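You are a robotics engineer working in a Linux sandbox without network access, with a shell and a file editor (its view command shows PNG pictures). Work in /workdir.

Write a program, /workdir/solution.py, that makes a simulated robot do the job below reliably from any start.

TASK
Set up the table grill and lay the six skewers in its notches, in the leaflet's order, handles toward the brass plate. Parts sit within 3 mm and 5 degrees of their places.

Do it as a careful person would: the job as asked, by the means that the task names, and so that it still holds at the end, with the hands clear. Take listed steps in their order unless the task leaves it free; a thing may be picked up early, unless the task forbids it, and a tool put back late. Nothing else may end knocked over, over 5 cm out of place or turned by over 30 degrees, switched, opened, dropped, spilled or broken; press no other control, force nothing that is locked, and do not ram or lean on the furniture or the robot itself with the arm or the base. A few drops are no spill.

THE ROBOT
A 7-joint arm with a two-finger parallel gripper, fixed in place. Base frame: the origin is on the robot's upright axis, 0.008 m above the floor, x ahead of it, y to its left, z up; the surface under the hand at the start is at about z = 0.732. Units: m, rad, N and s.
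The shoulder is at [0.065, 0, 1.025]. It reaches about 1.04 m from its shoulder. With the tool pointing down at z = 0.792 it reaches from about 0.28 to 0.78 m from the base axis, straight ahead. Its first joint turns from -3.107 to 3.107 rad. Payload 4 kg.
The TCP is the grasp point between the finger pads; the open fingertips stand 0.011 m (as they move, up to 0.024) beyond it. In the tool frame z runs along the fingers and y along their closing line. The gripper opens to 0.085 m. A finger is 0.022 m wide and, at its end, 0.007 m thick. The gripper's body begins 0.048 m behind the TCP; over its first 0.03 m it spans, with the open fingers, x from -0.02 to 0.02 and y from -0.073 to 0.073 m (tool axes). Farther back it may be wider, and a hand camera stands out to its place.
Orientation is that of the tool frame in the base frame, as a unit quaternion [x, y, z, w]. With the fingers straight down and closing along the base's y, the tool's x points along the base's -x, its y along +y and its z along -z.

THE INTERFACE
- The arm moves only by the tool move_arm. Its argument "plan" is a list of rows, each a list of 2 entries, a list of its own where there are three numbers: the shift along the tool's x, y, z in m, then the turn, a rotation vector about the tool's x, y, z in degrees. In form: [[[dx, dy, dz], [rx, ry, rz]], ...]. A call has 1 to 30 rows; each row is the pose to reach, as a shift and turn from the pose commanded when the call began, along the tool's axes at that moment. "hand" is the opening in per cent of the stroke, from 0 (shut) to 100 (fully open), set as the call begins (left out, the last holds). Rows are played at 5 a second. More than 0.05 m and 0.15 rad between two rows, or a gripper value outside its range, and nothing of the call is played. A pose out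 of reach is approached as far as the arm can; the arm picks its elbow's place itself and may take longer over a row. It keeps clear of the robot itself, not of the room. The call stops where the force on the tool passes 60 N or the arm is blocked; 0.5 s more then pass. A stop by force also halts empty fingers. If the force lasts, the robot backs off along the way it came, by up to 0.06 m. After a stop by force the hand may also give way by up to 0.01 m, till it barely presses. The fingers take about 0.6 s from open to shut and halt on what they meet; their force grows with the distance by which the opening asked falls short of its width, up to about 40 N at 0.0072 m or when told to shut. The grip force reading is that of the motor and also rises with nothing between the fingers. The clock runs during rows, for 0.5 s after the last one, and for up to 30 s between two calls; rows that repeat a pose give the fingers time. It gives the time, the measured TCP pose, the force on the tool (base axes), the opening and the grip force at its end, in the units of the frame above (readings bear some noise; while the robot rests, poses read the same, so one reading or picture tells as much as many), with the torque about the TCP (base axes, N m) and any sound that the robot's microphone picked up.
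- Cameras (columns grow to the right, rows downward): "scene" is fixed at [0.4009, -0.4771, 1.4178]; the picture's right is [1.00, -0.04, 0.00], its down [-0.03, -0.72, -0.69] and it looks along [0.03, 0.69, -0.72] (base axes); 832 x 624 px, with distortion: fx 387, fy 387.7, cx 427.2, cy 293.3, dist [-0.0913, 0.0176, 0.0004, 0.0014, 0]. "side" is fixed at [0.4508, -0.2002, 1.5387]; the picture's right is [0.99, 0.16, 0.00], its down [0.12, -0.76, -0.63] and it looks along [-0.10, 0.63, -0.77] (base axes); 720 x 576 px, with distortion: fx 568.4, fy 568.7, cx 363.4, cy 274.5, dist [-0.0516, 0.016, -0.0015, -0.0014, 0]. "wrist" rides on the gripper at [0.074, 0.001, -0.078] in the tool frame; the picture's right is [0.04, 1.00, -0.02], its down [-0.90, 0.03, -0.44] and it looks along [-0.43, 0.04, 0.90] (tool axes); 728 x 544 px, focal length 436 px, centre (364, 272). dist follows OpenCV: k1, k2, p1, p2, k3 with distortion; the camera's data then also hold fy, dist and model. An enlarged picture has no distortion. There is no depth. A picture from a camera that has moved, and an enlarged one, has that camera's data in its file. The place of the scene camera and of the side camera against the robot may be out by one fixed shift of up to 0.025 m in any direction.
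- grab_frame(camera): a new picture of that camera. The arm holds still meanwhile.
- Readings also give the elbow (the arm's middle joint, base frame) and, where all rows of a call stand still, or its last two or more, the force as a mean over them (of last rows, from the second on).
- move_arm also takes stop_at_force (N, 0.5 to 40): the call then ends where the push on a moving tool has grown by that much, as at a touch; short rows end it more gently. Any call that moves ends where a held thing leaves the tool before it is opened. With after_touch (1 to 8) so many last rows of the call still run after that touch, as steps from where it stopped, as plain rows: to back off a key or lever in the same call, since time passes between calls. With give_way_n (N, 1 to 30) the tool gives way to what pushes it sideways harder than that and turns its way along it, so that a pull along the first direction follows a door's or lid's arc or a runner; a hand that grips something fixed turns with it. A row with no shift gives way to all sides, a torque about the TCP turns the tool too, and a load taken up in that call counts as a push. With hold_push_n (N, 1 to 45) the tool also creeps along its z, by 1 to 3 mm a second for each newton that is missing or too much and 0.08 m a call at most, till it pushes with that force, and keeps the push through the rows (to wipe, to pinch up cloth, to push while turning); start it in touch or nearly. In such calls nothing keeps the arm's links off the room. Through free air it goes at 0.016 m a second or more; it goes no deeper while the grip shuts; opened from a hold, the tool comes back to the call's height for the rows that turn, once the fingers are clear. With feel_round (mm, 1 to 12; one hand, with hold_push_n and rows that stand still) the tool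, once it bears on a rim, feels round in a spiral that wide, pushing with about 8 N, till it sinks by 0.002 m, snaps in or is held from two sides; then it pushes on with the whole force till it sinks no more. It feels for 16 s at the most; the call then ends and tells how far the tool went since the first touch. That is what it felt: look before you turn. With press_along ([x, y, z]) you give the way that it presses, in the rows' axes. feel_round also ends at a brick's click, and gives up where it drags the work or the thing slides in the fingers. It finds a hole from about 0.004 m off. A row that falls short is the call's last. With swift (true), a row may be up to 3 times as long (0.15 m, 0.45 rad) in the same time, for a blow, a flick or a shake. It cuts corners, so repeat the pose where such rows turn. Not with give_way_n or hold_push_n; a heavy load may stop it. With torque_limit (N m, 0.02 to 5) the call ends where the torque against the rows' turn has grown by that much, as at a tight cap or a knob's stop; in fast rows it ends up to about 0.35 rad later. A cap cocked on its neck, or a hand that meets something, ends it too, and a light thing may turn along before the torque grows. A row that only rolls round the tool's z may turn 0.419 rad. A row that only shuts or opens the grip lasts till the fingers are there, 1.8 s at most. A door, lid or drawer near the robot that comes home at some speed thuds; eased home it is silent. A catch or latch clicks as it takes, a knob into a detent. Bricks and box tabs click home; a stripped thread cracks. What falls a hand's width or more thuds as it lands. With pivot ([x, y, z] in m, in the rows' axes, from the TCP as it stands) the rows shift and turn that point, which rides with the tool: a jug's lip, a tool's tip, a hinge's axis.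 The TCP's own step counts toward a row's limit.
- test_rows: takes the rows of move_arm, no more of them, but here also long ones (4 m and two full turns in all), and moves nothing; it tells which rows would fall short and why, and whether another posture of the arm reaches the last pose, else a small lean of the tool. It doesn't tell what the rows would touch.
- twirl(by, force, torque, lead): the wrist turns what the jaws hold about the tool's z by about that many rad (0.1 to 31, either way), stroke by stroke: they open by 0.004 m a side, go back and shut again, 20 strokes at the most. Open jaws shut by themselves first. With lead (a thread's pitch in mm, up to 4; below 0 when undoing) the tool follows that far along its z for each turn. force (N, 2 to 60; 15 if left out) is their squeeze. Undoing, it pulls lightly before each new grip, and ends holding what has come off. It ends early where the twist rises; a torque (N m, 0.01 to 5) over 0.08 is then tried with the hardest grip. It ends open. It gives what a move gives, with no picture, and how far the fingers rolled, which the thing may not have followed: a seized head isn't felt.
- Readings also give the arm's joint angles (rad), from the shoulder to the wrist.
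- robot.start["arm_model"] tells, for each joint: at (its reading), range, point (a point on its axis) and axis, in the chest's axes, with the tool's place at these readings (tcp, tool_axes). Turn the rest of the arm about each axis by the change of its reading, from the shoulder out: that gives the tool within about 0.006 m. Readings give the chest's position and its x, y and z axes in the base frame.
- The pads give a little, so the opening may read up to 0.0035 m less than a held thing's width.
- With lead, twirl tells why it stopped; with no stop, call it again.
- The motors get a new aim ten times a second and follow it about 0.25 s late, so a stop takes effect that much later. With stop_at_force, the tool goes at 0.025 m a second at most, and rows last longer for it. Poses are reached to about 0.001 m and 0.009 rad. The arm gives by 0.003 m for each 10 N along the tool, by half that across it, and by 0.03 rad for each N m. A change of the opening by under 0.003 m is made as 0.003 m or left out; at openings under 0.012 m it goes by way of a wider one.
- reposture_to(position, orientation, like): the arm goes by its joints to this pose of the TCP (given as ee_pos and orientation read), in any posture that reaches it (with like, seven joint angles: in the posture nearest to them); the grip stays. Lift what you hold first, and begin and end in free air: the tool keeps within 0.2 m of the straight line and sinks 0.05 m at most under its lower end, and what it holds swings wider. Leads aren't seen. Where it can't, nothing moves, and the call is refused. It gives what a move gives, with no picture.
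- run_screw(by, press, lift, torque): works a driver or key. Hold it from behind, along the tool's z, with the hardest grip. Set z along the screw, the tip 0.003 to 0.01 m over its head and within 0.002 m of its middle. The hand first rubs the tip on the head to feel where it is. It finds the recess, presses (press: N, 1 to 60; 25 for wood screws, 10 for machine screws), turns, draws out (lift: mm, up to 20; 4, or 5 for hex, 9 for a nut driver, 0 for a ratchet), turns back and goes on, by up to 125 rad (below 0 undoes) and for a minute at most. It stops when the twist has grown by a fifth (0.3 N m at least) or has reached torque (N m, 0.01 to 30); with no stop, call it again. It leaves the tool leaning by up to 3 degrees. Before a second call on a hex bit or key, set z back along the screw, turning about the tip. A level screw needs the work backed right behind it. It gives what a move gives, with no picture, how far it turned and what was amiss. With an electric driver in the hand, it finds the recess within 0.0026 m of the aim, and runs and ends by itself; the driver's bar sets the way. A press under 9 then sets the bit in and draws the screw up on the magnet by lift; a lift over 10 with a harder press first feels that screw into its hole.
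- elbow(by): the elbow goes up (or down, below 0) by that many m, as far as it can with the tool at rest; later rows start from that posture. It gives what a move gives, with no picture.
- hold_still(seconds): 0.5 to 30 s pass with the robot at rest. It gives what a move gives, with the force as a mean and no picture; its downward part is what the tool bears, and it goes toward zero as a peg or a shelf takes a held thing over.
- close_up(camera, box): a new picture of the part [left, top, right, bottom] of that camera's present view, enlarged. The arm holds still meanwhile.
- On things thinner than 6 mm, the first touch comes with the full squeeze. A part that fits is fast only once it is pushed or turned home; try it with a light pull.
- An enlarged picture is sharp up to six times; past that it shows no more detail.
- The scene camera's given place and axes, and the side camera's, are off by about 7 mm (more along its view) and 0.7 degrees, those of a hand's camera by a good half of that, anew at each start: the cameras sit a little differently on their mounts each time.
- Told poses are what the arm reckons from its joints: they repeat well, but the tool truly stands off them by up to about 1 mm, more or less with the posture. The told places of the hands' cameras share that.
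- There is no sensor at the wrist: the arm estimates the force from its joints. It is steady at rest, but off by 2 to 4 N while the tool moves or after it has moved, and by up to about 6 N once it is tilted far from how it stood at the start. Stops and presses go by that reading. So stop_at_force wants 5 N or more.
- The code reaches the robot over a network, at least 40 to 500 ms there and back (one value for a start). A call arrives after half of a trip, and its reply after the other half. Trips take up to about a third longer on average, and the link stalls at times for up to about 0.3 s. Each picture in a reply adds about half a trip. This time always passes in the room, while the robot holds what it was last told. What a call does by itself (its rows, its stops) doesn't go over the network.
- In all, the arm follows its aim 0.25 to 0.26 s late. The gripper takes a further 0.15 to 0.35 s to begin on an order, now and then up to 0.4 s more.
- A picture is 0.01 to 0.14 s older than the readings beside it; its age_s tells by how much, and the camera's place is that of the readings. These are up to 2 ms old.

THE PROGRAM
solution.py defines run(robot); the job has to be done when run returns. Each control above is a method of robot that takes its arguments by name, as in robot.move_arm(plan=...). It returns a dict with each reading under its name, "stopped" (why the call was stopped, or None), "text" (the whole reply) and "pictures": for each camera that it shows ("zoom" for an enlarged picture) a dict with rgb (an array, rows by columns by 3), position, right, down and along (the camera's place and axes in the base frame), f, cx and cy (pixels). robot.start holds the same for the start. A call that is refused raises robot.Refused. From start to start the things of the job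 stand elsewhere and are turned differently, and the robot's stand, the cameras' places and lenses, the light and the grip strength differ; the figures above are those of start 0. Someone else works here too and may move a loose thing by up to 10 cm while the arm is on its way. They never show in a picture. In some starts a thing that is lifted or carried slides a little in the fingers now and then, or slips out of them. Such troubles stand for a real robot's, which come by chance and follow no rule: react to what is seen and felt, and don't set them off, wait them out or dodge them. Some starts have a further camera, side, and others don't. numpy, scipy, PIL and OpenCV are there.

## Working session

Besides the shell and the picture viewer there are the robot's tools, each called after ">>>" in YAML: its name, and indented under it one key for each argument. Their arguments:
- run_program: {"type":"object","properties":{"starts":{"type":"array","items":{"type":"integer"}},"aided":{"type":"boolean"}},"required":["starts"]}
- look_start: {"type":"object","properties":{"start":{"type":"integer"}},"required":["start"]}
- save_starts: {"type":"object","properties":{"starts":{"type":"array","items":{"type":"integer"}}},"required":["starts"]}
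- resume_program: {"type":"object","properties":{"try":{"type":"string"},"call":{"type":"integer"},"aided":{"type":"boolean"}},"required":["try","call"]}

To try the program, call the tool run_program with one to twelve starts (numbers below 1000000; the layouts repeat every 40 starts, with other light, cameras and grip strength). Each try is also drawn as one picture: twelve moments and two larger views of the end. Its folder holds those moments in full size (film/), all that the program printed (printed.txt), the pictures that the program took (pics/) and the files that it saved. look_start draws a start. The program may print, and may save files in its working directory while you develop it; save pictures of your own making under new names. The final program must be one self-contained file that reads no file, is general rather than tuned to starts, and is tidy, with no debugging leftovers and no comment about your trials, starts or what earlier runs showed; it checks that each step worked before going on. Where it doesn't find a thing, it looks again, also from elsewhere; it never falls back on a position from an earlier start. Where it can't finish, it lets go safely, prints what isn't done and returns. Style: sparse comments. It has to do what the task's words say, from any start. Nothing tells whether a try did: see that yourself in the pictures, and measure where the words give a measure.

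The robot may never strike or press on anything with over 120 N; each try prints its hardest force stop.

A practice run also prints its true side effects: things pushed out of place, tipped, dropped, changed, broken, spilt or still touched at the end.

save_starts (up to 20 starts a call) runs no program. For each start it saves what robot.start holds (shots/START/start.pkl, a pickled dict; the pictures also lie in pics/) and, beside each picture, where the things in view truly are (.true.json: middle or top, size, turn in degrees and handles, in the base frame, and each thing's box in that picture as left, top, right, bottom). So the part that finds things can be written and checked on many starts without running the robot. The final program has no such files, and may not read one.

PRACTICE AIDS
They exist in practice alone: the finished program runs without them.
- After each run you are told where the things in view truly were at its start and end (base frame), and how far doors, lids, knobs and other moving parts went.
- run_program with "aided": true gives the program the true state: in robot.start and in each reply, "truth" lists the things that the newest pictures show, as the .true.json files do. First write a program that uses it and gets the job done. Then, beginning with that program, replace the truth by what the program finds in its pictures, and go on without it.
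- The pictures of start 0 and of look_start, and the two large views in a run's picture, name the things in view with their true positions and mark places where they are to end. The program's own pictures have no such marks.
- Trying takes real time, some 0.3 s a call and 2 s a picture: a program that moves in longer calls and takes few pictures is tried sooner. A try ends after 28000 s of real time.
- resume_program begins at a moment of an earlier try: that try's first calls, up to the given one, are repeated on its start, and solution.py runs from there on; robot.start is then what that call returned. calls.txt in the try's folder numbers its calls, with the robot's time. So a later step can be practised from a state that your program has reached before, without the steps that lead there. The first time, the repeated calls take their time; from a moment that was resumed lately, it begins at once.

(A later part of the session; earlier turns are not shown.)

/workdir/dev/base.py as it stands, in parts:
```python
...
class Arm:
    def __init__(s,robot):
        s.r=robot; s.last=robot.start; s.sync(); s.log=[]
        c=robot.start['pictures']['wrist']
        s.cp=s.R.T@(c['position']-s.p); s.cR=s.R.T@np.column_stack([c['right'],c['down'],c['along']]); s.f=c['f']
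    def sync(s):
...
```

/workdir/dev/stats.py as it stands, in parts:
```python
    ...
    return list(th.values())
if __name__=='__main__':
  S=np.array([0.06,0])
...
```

View /workdir/view/a.jpg

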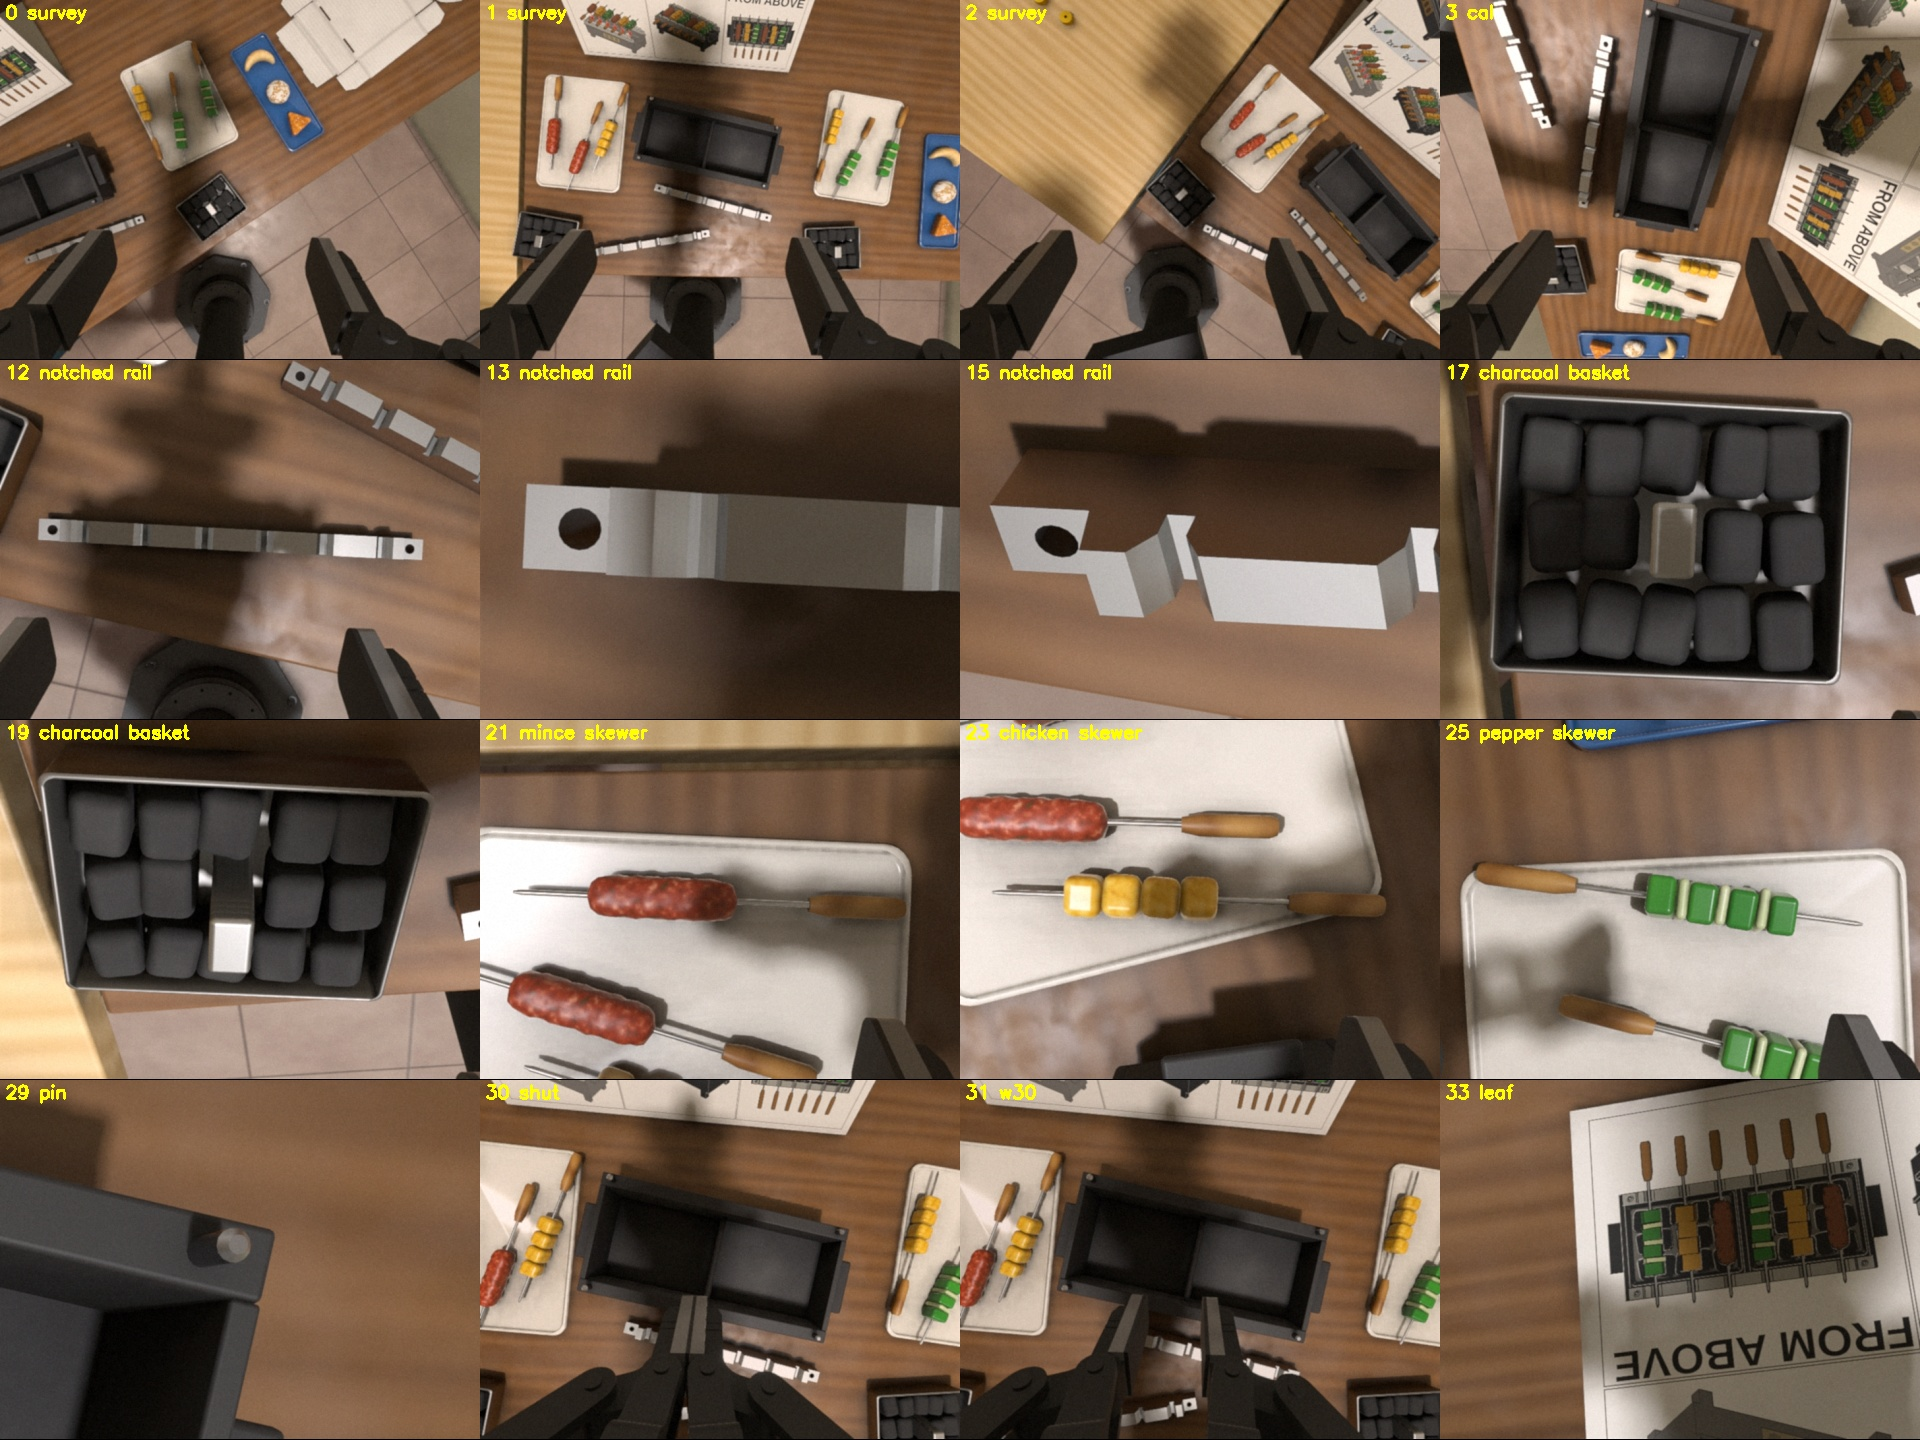

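```bash
cd /workdir && cat > dev/cal.py <<'E'
import numpy as np,cv2,pickle,sys,time,itertools
from scipy.spatial.transform import Rotation as Rot
from scipy.optimize import least_squares
from scipy.sparse import coo_matrix
from scipy.sparse.csgraph import connected_components
class View:
    def __init__(s,c,fix=np.zeros(6)):
        s.rgb=c['rgb'];s.f=c['f'];s.c=np.array([c['cx'],c['cy']])-0.5
        s.p0=np.array(c['position']);s.R0=Rot.from_matrix(np.column_stack([c['right'],c['down'],c['along']])).as_matrix()
        s.fix(fix)
    def fix(s,x):
        s.p=s.p0+s.R0@x[:3];s.R=s.R0@Rot.from_rotvec(x[3:6]).as_matrix()
    def project(s,P):
        d=(np.asarray(P)-s.p)@s.R
        return d[...,:2]/d[...,2:]*s.f+s.c
    def rays(s,uv):
        uv=np.asarray(uv,float)
        d=np.concatenate([(uv-s.c)/s.f,np.ones(uv.shape[:-1]+(1,))],-1)@s.R.T
        return d/np.linalg.norm(d,axis=-1,keepdims=True)
    def at(s,uv,z):
        d=s.rays(uv);return s.p+d*((z-s.p[2])/d[...,2:])
def tracks(V):
    sift=cv2.SIFT_create(1500,contrastThreshold=0.02,enable_precise_upscale=True)
    K=[];D=[]
    for v in V:
        k,d=sift.detectAndCompute(cv2.cvtColor(v.rgb,cv2.COLOR_RGB2GRAY),None)
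        K.append(np.array([a.pt for a in k]));D.append(np.sqrt(d/d.sum(1,keepdims=True)))
    off=np.cumsum([0]+[len(k) for k in K]);A=[];B=[]
    for i,j in itertools.combinations(range(len(V)),2):
        sim=D[i]@D[j].T;b=sim.argmax(1);top=np.partition(sim,-2,axis=1)
        ok=(sim.argmax(0)[b]==np.arange(len(b)))&(1-top[:,-1]<0.64*(1-top[:,-2]))
        a=np.flatnonzero(ok);b=b[ok]
        r1=V[i].rays(K[i][a]);r2=V[j].rays(K[j][b]);n=np.cross(r1,r2);nn=np.linalg.norm(n,axis=1)
        base=V[j].p-V[i].p
        gap=np.abs(n@base)/nn;t=np.einsum('ij,ij->i',np.cross(base,r2),n)/nn**2
        ok=(gap<0.025)&(t>0.15)&(t<1.2)&(np.linalg.norm(K[i][a]-K[j][b],axis=1)>3)
        A+=list(a[ok]+off[i]);B+=list(b[ok]+off[j])
    n=off[-1];_,lab=connected_components(coo_matrix((np.ones(len(A)),(A,B)),(n,n)),directed=False)
    vi=np.repeat(np.arange(len(V)),np.diff(off));uv=np.vstack(K)
    cnt=np.zeros((lab.max()+1,len(V)),int);np.add.at(cnt,(lab,vi),1)
    good=((cnt.max(1)==1)&(cnt.sum(1)>=3))[lab]
    return np.unique(lab[good],return_inverse=True)[1],vi[good],uv[good]
def solve(V,ti,vi,uv,per=False,verbose=True):
    def res(x,full=False):
        d=np.zeros((len(ti),3));o=d.copy()
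        for j,v in enumerate(V):
            v.fix(x[:6]+(x[6+6*j:12+6*j] if per else 0));m=vi==j;d[m]=v.rays(uv[m]);o[m]=v.p
        M=np.eye(3)-d[:,:,None]*d[:,None,:]
        w=np.ones(len(ti))
        for it in range(2):
            A=np.zeros((ti.max()+1,3,3));b=np.zeros((ti.max()+1,3))
            np.add.at(A,ti,M*w[:,None,None]);np.add.at(b,ti,np.einsum('nij,nj->ni',M,o)*w[:,None])
            X=np.linalg.solve(A+1e-9*np.eye(3),b[...,None])[...,0]
            w=1/((X[ti]-o)**2).sum(1)
        r=np.zeros((len(ti),2))
        for j,v in enumerate(V): m=vi==j;r[m]=v.project(X[ti[m]])-uv[m]
        if full: return r,X
        return np.r_[r.ravel(),(x[6:].reshape(-1,6)/[3e-4,3e-4,3e-4,7e-4,7e-4,7e-4]*0.25).ravel()]
    x=np.zeros(6+6*len(V)*per)
    for sc in (3,0.5,0.3):
        s=least_squares(res,x,loss='cauchy' if not per or sc>0.4 else 'linear',f_scale=sc,x_scale=1e-3,max_nfev=15);x=s.x
        r,X=res(x,True);e=np.linalg.norm(r,axis=1)
        worst=np.zeros(ti.max()+1);np.maximum.at(worst,ti,e);k=(worst<sc*3)[ti]
        ti=np.unique(ti[k],return_inverse=True)[1];vi=vi[k];uv=uv[k]
    sd=np.sqrt(np.diag(np.linalg.inv(s.jac.T@s.jac)))*0.25
    if verbose: print('n',len(ti),np.bincount(vi),'med',np.median(e).round(3),'x',(x[:3]*1e3).round(2),np.degrees(x[3:6]).round(3),'sd',(sd[:3]*1e3).round(2),np.degrees(sd[3:6]).round(3))
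    if per and verbose>1: print((x[6:].reshape(-1,6)*1e3).round(2))
    return x
if __name__=='__main__':
    L=pickle.load(open(sys.argv[1],'rb'))
    for idx in ([0,1,2,3,4,5,6,7,8,9,10,11,14,16,18,20,22,24,28,32],range(11),[1,3,4,5,6,9],[1,7,8,10,28,0]):
        V=[View(L[i]['cam']) for i in idx]
        t=time.time();T=tracks(V);x=solve(V,*T);solve(V,*T,per=True,verbose=2 if len(V)==11 else 1);print(time.time()-t)
E
python3 dev/cal.py runs/004_start1/log.pkl
```

```text
n 1727 [ 19 173  42 202 108 124 163  87 156 221 175   2   3   1   3   9  19   9
  86 125] med 0.319 x [ 4.12 -0.33  7.1 ] [-0.158 -0.03  -0.013] sd [0.04 0.05 0.05] [0.006 0.006 0.005]
n 1785 [ 20 181  46 206 111 127 172  85 158 225 179   2   4   3   3  13  25  11
  90 124] med 0.282 x [ 3.88 -0.25  6.88] [-0.157 -0.01  -0.059] sd [0.09 0.14 0.31] [0.013 0.014 0.024]
18.234872579574585
n 1520 [ 10 180  43 211 100 130 185  84 176 216 185] med 0.294 x [ 4.16 -0.56  7.36] [-0.177 -0.034  0.002] sd [0.06 0.07 0.12] [0.007 0.007 0.009]
n 1554 [ 10 188  44 211 106 133 189  87 178 218 190] med 0.253 x [ 3.91 -0.51  7.53] [-0.159 -0.017  0.017] sd [0.12 0.25 0.64] [0.015 0.019 0.043]
[[-0.09 -0.13  0.21 -0.07  0.32 -0.12]
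 [ 0.28  0.39  0.23  0.54 -0.05 -0.76]
 [-0.3  -0.13  0.19 -0.13  0.31 -0.31]
 [ 0.03  0.01 -0.14  0.32 -0.25  0.03]
 [-0.13 -0.49 -0.1  -1.39 -0.05 -0.41]
 [-0.12  0.09  0.12  0.6   0.07  0.69]
 [ 0.22 -0.02  0.02 -0.01 -0.4  -0.27]
 [ 0.06 -0.25 -0.08 -0.44 -0.03  0.5 ]
 [ 0.03  0.24 -0.14  0.24 -0.15  0.58]
 [ 0.03 -0.05 -0.19 -0.4   0.16  0.05]
 [-0.03  0.34 -0.14  0.72  0.07  0.02]]
5.352182388305664
n 848 [181 148  57  86 171 205] med 0.237 x [ 3.95 -0.88  7.76] [-0.218 -0.015  0.006] sd [0.09 0.11 0.21] [0.011 0.015 0.031]
n 873 [186 150  60  91 177 209] med 0.212 x [ 4.2  -0.61  7.75] [-0.167 -0.106  0.289] sd [0.2  0.41 1.23] [0.021 0.051 0.147]
1.8153059482574463
n 286 [62 30 68 69 50  7] med 0.281 x [ 3.56 -0.05  7.22] [-0.124  0.052  0.007] sd [0.15 0.16 0.19] [0.019 0.018 0.021]
n 290 [64 32 67 68 52  7] med 0.276 x [3.65 0.59 6.99] [-0.032  0.027 -0.032] sd [0.31 0.4  0.86] [0.04  0.035 0.074]
1.2999968528747559
```

```bash
cd /workdir && cat > dev/geo.py <<'E'
import sys;sys.path.insert(0,'dev')
from cal import *
L=pickle.load(open('runs/004_start1/log.pkl','rb'))
X=np.r_[np.array([4.1,-0.4,7.2])*1e-3,np.radians([-0.16,-0.03,-0.01])]
V=[View(e['cam'],X) for e in L]
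def ortho(v,o,ex,ey,xr,yr,ppm,gamma=0.7,tick=5):
    a,b=np.meshgrid(np.arange(xr[0],xr[1],1/ppm),np.arange(yr[1],yr[0],-1/ppm))
    P=o+1e-3*(a[...,None]*ex+b[...,None]*ey)
    uv=v.project(P).astype(np.float32)
    im=cv2.remap(v.rgb[:,:,::-1].copy(),uv[...,0],uv[...,1],cv2.INTER_CUBIC)
    im=(255*(im/255)**gamma).astype(np.uint8)
    for x in range(int(np.ceil(xr[0]/tick))*tick,int(xr[1]),tick):
        u=int(round((x-xr[0])*ppm))
        for y in range(int(np.ceil(yr[0]/tick))*tick,int(yr[1]),tick):
            w=int(round((yr[1]-y)*ppm));cv2.circle(im,(u,w),1,(0,255,255) if x%(2*tick)==0 and y%(2*tick)==0 else (255,255,0),-1)
            if y%(2*tick)==0: cv2.putText(im,str(y),(0,w+4),0,0.4,(0,255,255),1)
        if x%(2*tick)==0: cv2.putText(im,str(x),(u-10,12),0,0.4,(0,255,255),1)
    return im
def ax(d): a=np.radians(d);return np.array([np.cos(a),np.sin(a),0]),np.array([-np.sin(a),np.cos(a),0])
def stack(ims):
    w=max(i.shape[1] for i in ims)
    return np.vstack([np.pad(i,((0,4),(0,w-i.shape[1]),(0,0))) for i in ims])
def hst(ims):
    h=max(i.shape[0] for i in ims)
    return np.hstack([np.pad(i,((0,h-i.shape[0]),(0,4),(0,0))) for i in ims])
Z=np.array([0,0,1.])
if __name__=='__main__':
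    r=np.array([0.324,0.352,0.7432]);ex,ey=ax(140)
    ims=[ortho(V[28],np.array([0.551,0.39,0.816]),*ax(-62),(-150,150),(-70,70),5,0.55),
     ortho(V[12],r+Z*0.0244,ex,ey,(-130,130),(-12,12),6),
     hst([ortho(V[13],r+Z*0.015,ex,ey,(60,130),(-15,15),11),ortho(V[15],r+ey*0.0065*np.sign((V[15].p-r)@ey),ex,Z,(50,130),(-5,30),10)])]
    cv2.imwrite('view/a.jpg',stack(ims))
E
python3 dev/geo.py
```

```text
(no output)
```

View /workdir/view/a.jpg

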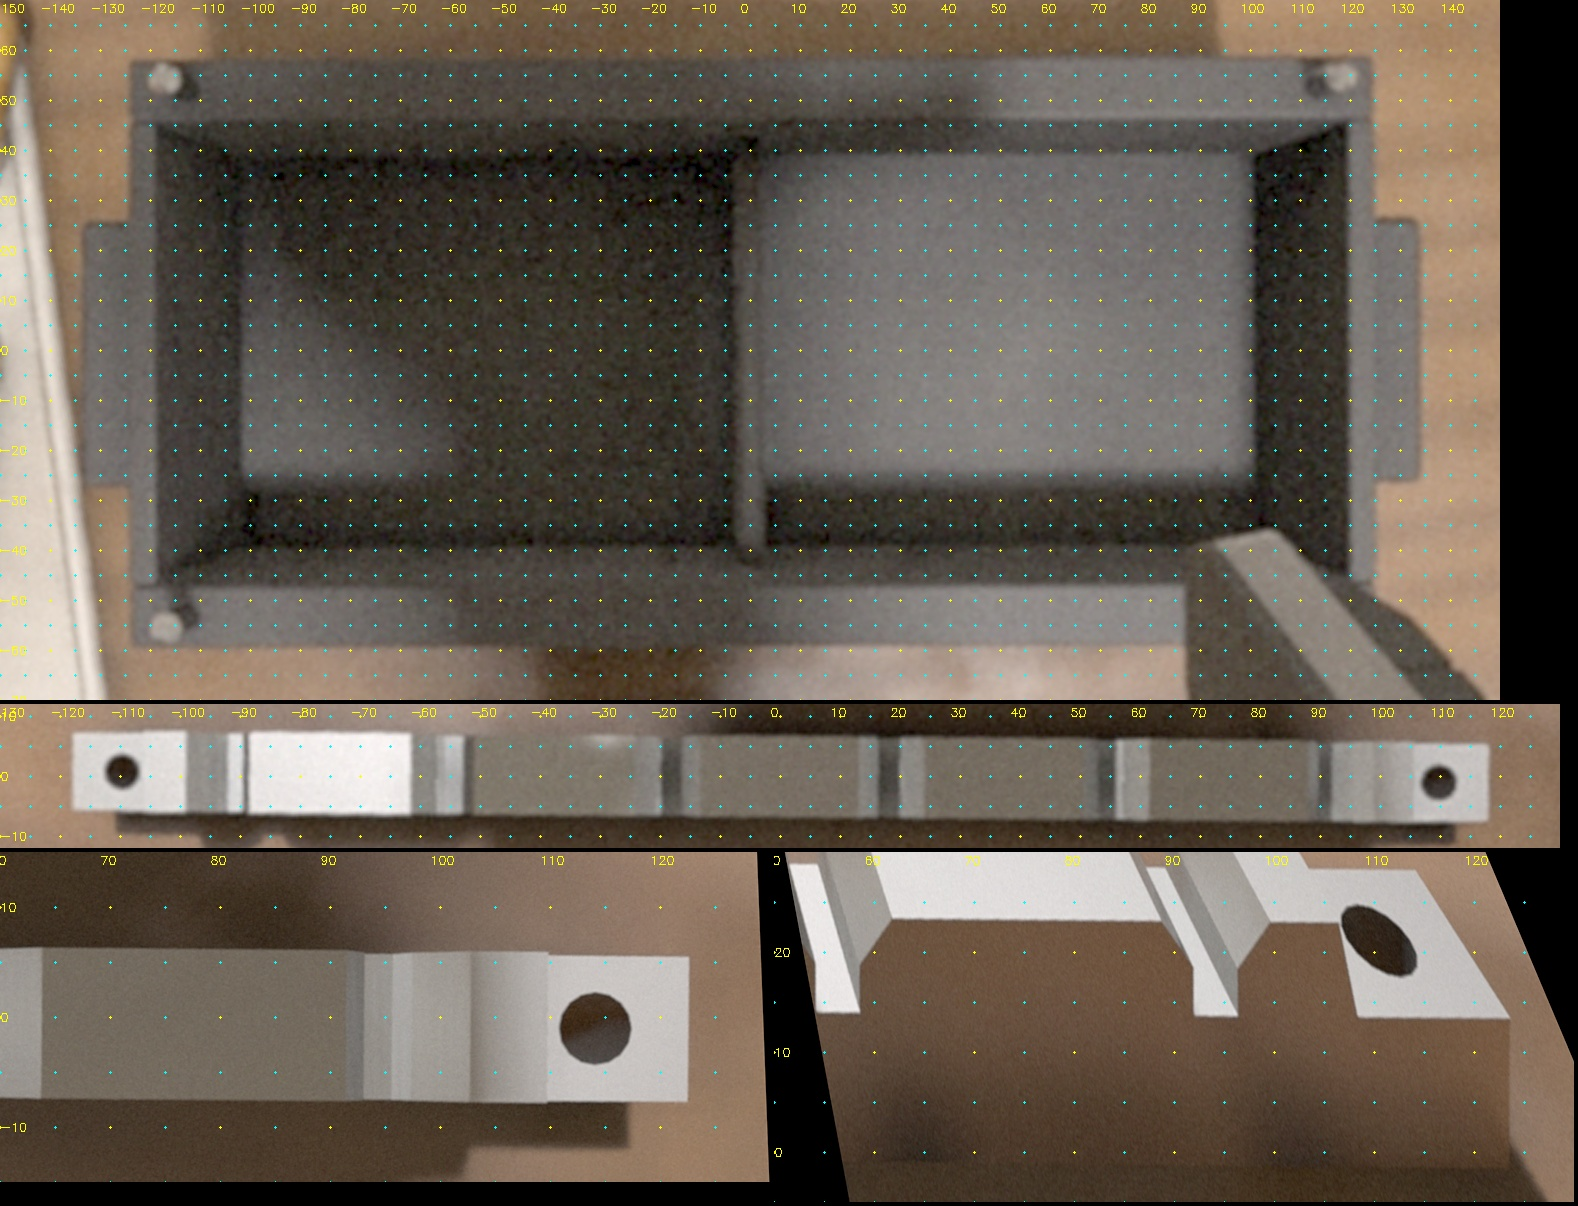

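```bash
cd /workdir && cat > dev/geo2.py <<'E'
import sys;sys.path.insert(0,'dev')
from geo import *
b=np.array([0.203,0.512,0.7432]);ex,ey=ax(120)
sg=np.sign((V[19].p-b)@ey)
ims=[hst([ortho(V[17],b+Z*0.028,ex,ey,(-65,65),(-50,50),4.5,0.6),ortho(V[17],b+Z*0.047,ex,ey,(-20,20),(-20,20),9),ortho(V[19],b+ey*0.045*sg,ex,Z,(-65,65),(-10,60),4.5,0.6)])]
for i,c,y in ((21,[0.382,0.65],125),(23,[0.449,0.563],109),(25,[0.801,0.097],111)):
    ims.append(ortho(V[i],np.r_[c,0.7573],*ax(y+90),(-105,105),(-15,15),7.4,0.8))
cv2.imwrite('view/a.jpg',stack(ims))
cv2.imwrite('view/b.jpg',cv2.resize((255*(V[33].rgb[:,:,::-1]/255)**0.6).astype(np.uint8)[20:400,200:],None,fx=2.5,fy=2.5,interpolation=cv2.INTER_CUBIC))
E
python3 dev/geo2.py
```

```text
(no output)
```

View /workdir/view/a.jpg

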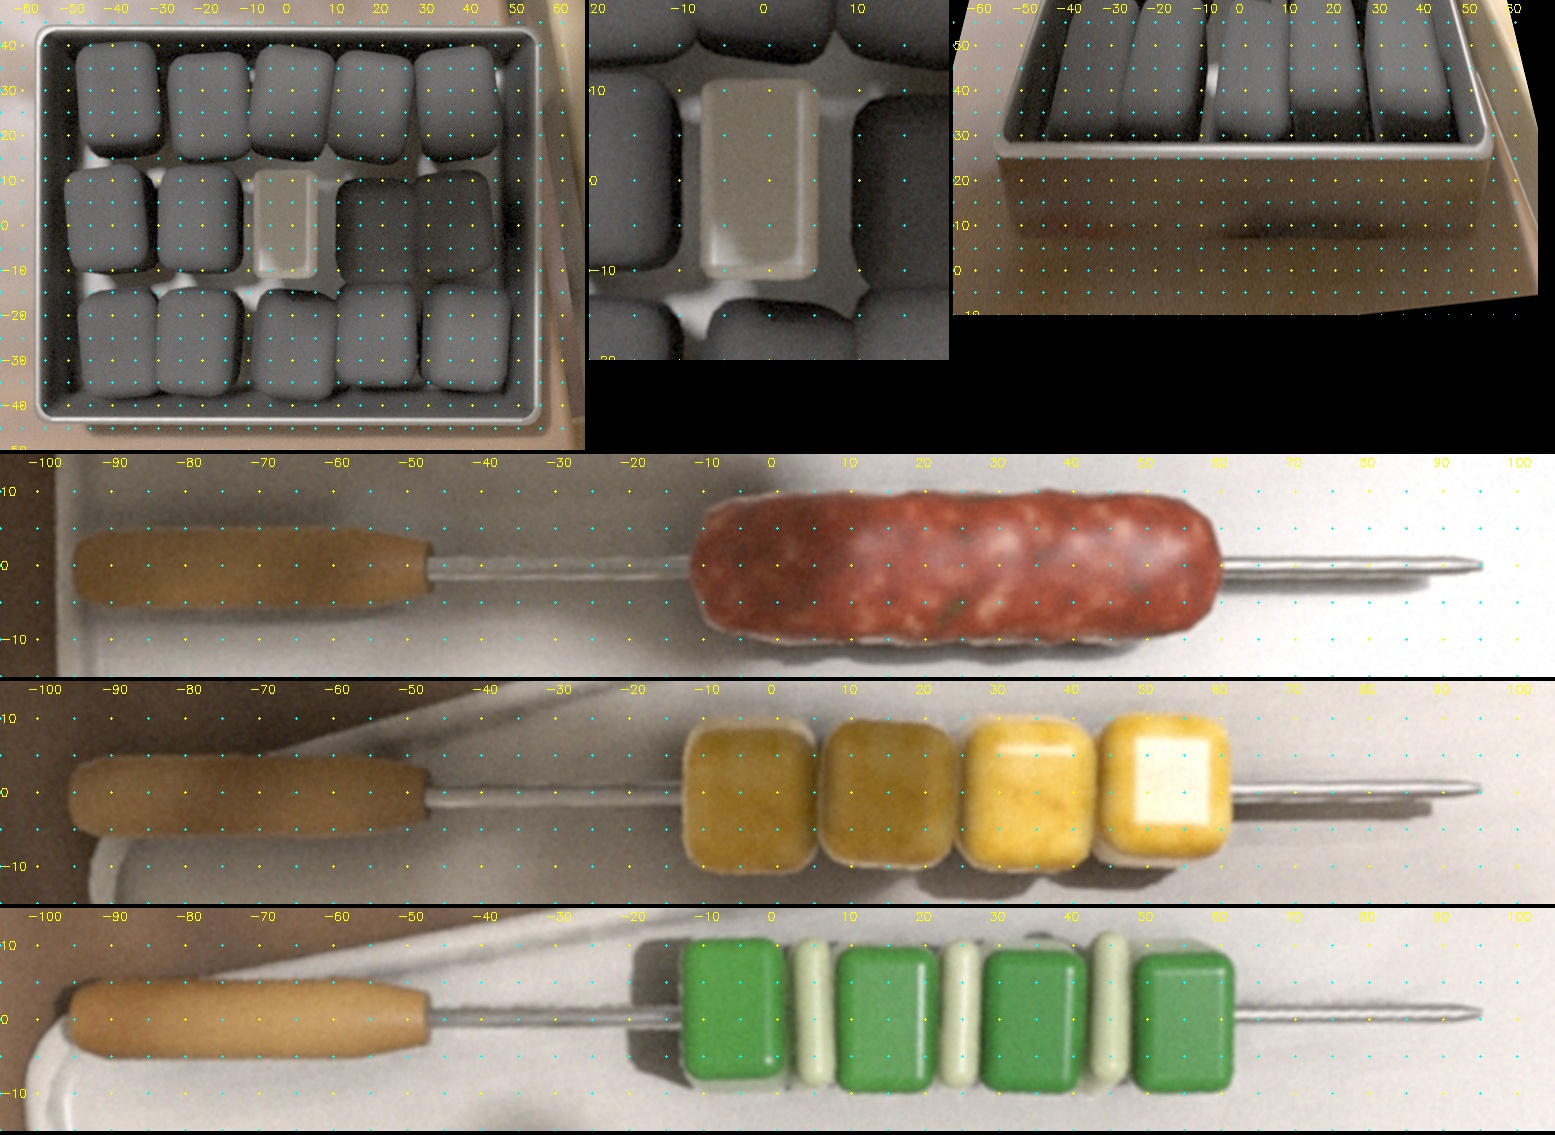

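View /workdir/view/b.jpg

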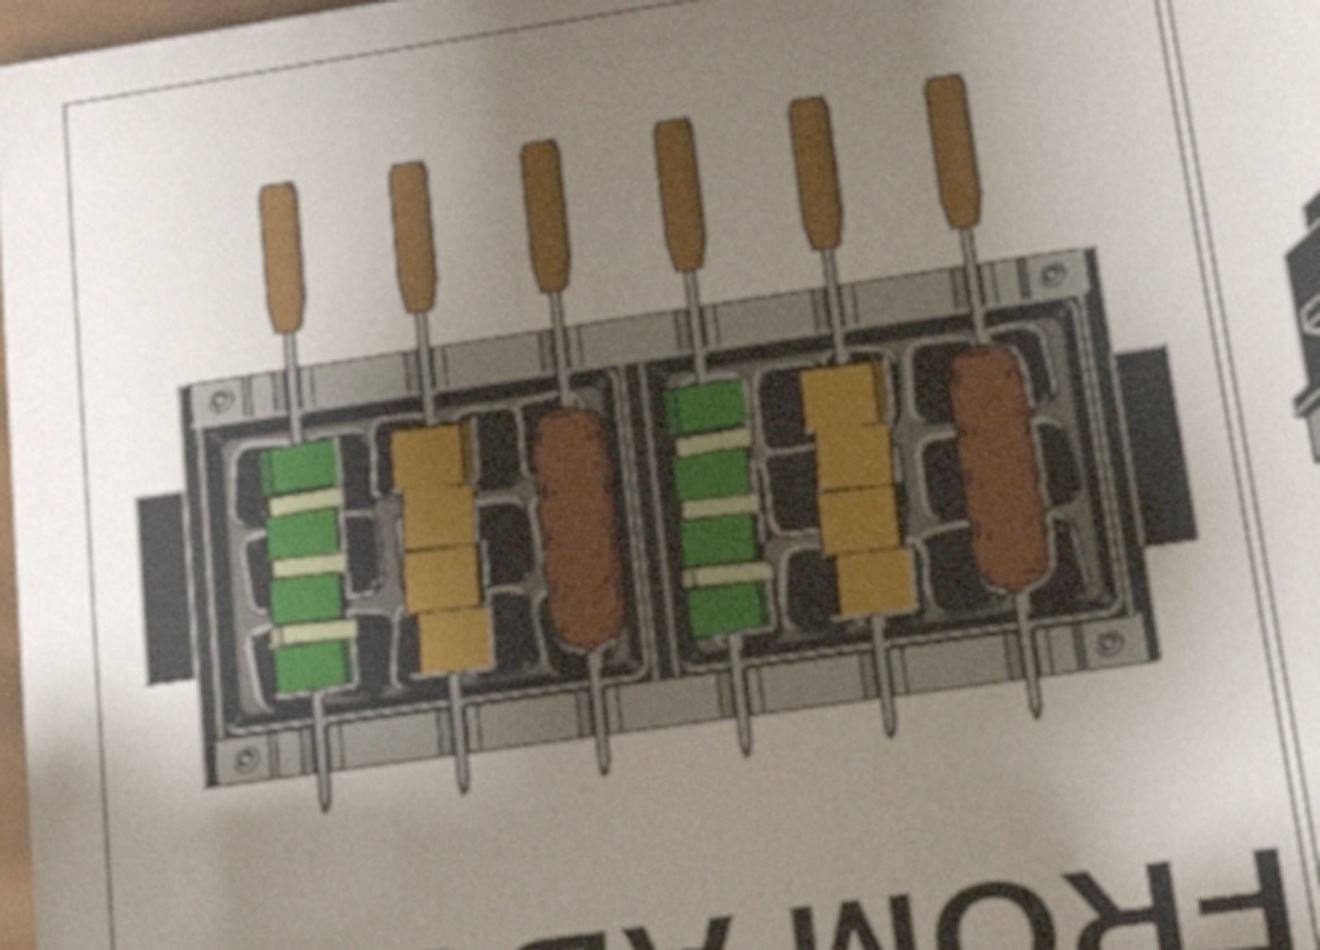

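```bash
cd /workdir && python3 -c "
import cv2,numpy as np
H=cv2.getPerspectiveTransform(np.float32([(221,401),(1052,274),(1110,643),(246,759)]),np.float32([(114.2,-53),(-114.2,-53),(-114.2,53),(114.2,53)]))
for n,p in dict(hend=[(277,184),(407,163),(539,142),(672,120),(807,98),(942,76)],hfront=[(288,332),(420,312),(554,291),(689,269),(826,248),(964,227)],tip=[(326,811),(464,793),(605,774),(747,755),(891,737),(1038,718)],f0=[(297,442),(430,424),(566,407),(704,383),(840,364),(982,345)],f1=[(316,690),(454,672),(592,650),(733,633),(876,614),(1018,591)]).items():
    print(n,cv2.perspectiveTransform(np.float32([p]),H)[0].round(1).tolist())
" | sed 's/00000[0-9]*//g; s/99999[0-9]*//g'
```

```text
hend [[93.69999694824219, -117.4000015258789], [56.099998474121094, -117.4000015258789], [18.5, -117.19999694824219], [-18.8, -117.30000305175781], [-56.400001525878906, -117.19999694824219], [-93.4000015258789, -117.19999694824219]]
hfront [[93.80000305175781, -70.9000015258789], [56.2, -70.69999694824219], [18.7, -70.80000305175781], [-18.7, -71.0], [-56.099998474121094, -70.9000015258789], [-93.19999694824219, -70.80000305175781]]
tip [[93.5, 70.5999984741211], [56.2, 70.5999984741211], [18.6, 70.5], [-18.7, 70.4000015258789], [-56.0, 70.5999984741211], [-93.5, 70.69999694824219]]
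f0 [[93.5999984741211, -37.2], [56.2, -36.599998474121094], [18.7, -35.599998474121094], [-19.1, -36.5], [-55.7, -36.099998474121094], [-93.4000015258789, -35.5]]
f1 [[93.69999694824219, 36.099998474121094], [55.900001525878906, 36.400001525878906], [18.6, 35.5], [-18.7, 36.2], [-56.2, 36.2], [-93.19999694824219, 35.400001525878906]]
```

```bash
cd /workdir && mkdir -p src
cat > dev/gfit.py <<'E'
import sys;sys.path.insert(0,'dev')
from geo import *
from scipy.ndimage import gaussian_filter1d
def seg(a,b,n,kind=0):
    a,b=np.array(a,float),np.array(b,float);t=(np.arange(n)+0.5)/n
    return np.c_[a+t[:,None]*(b-a),np.tile((b-a)/np.linalg.norm(b-a),(n,1)),np.full(n,kind)]
def circ(c,r,n,kind=0):
    a=np.arange(n)*2*np.pi/n
    return np.c_[c[0]+r*np.cos(a),c[1]+r*np.sin(a),np.full(n,c[2]),-np.sin(a),np.cos(a),0*a,np.full(n,kind)]
def mirror(E): return np.vstack([E*[sx,sy,1,sx,sy,1,1] for sx in(1,-1) for sy in (1,-1)])
def world(E,p):
    R=Rot.from_rotvec([0,0,np.radians(p['yaw'])]).as_matrix()
    return (E[:,:3]@R.T+[p['x'],p['y'],p['z']])*1e-3,E[:,3:6]@R.T,E[:,6]
def search(v,P,T,K,reach):
    if not hasattr(v,'F'): v.F=np.log(v.rgb.astype(np.float32)+20)
    u=v.project(P);t=v.project(P+T*1e-3)-u;t/=np.linalg.norm(t,axis=1,keepdims=True);n=t[:,::-1]*[1,-1]
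    R=max(1.5,reach*v.f/np.linalg.norm(P.mean(0)-v.p));s=np.arange(-R-4,R+4.1,0.5)
    q=(u[:,None,None]+s[None,:,None,None]*n[:,None,None]+np.arange(-2,3)[None,None,:,None]*t[:,None,None]*0.7).astype(np.float32).reshape(len(u),-1,2)
    pr=cv2.remap(v.F,q[...,0],q[...,1],cv2.INTER_LINEAR,borderMode=cv2.BORDER_REPLICATE).reshape(len(u),len(s),5,3).mean(2)
    g=np.linalg.norm(gaussian_filter1d(pr,1.6,axis=1,order=1),axis=2)*2
    g2=np.maximum(0,-gaussian_filter1d(pr.mean(2),2.0,axis=1,order=2))*10
    g=np.where(K[:,None]==1,g2,g)
    pk=(g>=np.roll(g,1,1))&(g>np.roll(g,-1,1))&(np.abs(s)<=R)
    val=pk*g/(g+0.1)*np.exp(-0.5*(s/R*1.3)**2);j=val.argmax(1).clip(1,len(s)-2);i=np.arange(len(u))
    a,b,c=g[i,j-1],g[i,j],g[i,j+1];off=s[j]+0.25*(a-c)/np.minimum(a-2*b+c,-1e-9)
    w=b*b/(b*b+0.06**2)*(val[i,j]>0)*(u>3).all(1)*(u<np.array(v.rgb.shape[1::-1])-4).all(1)
    return u+n*np.where(w>0,off,0)[:,None],n,w
def gfit(views,fn,p,fixed=()):
    keys=[k for k in p if k not in fixed];x0=np.array([p[k] for k in keys],float);x=np.r_[x0,np.zeros(2*len(views))];m=len(keys)
    def mod(x): q={**p,**dict(zip(keys,x))};return world(fn(q),q)
    for reach in (3e-3,2e-3,1.5e-3,1e-3,1e-3,0.7e-3):
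        P,T,K=mod(x);O=[search(v,P+v.R[:,:2]@x[m+2*j:m+2*j+2]*1e-3,T,K,reach) for j,v in enumerate(views)]
        def res(x):
            P=mod(x)[0]
            return np.concatenate([((v.project(P+v.R[:,:2]@x[m+2*j:m+2*j+2]*1e-3)-u)*n).sum(1)*w*min(1,700/v.f) for j,(v,(u,n,w)) in enumerate(zip(views,O))]+[(x[:m]-x0)*0.05,x[m:]*1.0])
        x=least_squares(res,x,loss='soft_l1',f_scale=0.3).x
    print({k:round(float(a),2) for k,a in zip(keys,x)},np.abs(x[m:]).max().round(2))
def grill(p):
    return mirror(np.vstack([seg((0,p['oy'],p['h']),(p['ox']-2,p['oy'],p['h']),20),seg((p['ox'],0,p['h']),(p['ox'],p['oy']-2,p['h']),10),
      seg((0,p['iy'],p['h']),(p['ix']-2,p['iy'],p['h']),20),seg((p['ix'],0,p['h']),(p['ix'],p['iy']-2,p['h']),10),
      seg((p['hx'],0,p['hz']),(p['hx'],p['hy']-2,p['hz']),6),seg((130,p['hy'],p['hz']),(p['hx']-2,p['hy'],p['hz']),3),
      seg((10,p['iy'],p['fz']),(100,p['iy'],p['fz']),5),seg((p['ix'],0,p['fz']),(p['ix'],30,p['fz']),3),
      circ((p['px'],p['py'],p['pz']),p['pr'],8)]))
def rail(p):
    E=[circ((p['px'],0,p['sh']),p['pr'],12)[:5],seg((p['L'],0,p['sh']),(p['L'],p['w']-1,p['sh']),3),seg((112,p['w'],p['sh']),(p['L']-1,p['w'],p['sh']),3)]
    for i in range(4):
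        a=(i-0.5)*p['pitch']+p['v'] if i else 0;b=(i+0.5)*p['pitch']-p['v'] if i<3 else p['e']
        E+=[seg((a+1,p['w'],p['h']),(b-1,p['w'],p['h']),4),seg((b,0,p['h']),(b,p['w']-1,p['h']),2)]
        if i: E+=[seg((a,0,p['h']),(a,p['w']-1,p['h']),2)]
    return mirror(np.vstack(E))
def basket(p):
    return mirror(np.vstack([seg((0,p['oy'],p['h']),(p['ox']-5,p['oy'],p['h']),12,1),seg((p['ox'],0,p['h']),(p['ox'],p['oy']-5,p['h']),10,1),
      seg((0,p['ty'],p['tz']),(p['tx']-2,p['ty'],p['tz']),2),seg((p['tx'],0,p['tz']),(p['tx'],p['ty']-2,p['tz']),3)]))
if __name__=='__main__':
  gfit([V[i] for i in (1,3,4,5,6,7,8,9,10,28,29)],grill,dict(x=551,y=390,z=743.2,yaw=-61.8,ox=124.5,oy=59,h=71,ix=120,iy=46.7,hx=141,hy=27.5,hz=61,fz=30,px=113.7,py=53,pz=80.5,pr=2.7),['z'])
  gfit([V[i] for i in (3,5,11,12,13,14,15)],rail,dict(x=324,y=352,z=743.2,yaw=139.5,px=114.2,sh=13.7,pr=3.25,L=123,w=6.6,pitch=37.5,v=5.5,e=107,h=23.2),['z'])
  gfit([V[i] for i in (2,16,17,18,19)],basket,dict(x=203.5,y=511,z=743.2,yaw=120,ox=56,oy=44,h=25,tx=6.6,ty=11,tz=46),['z'])
E
python3 dev/gfit.py
```

```text
{'x': 550.73, 'y': 389.44, 'yaw': -61.83, 'ox': 126.06, 'oy': 59.69, 'h': 69.74, 'ix': 120.74, 'iy': 46.99, 'hx': 140.26, 'hy': 27.96, 'hz': 61.19, 'fz': 25.51, 'px': 114.0, 'py': 53.27, 'pz': 80.3, 'pr': 2.78} 0.5
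{'x': 323.76, 'y': 351.65, 'yaw': 139.54, 'px': 115.17, 'sh': 13.07, 'pr': 2.66, 'L': 123.87, 'w': 7.01, 'pitch': 37.75, 'v': 5.34, 'e': 106.7, 'h': 22.5} 0.97
{'x': 202.72, 'y': 510.69, 'yaw': 119.87, 'ox': 56.2, 'oy': 44.01, 'h': 24.44, 'tx': 6.66, 'ty': 11.41, 'tz': 44.86} 0.81
```

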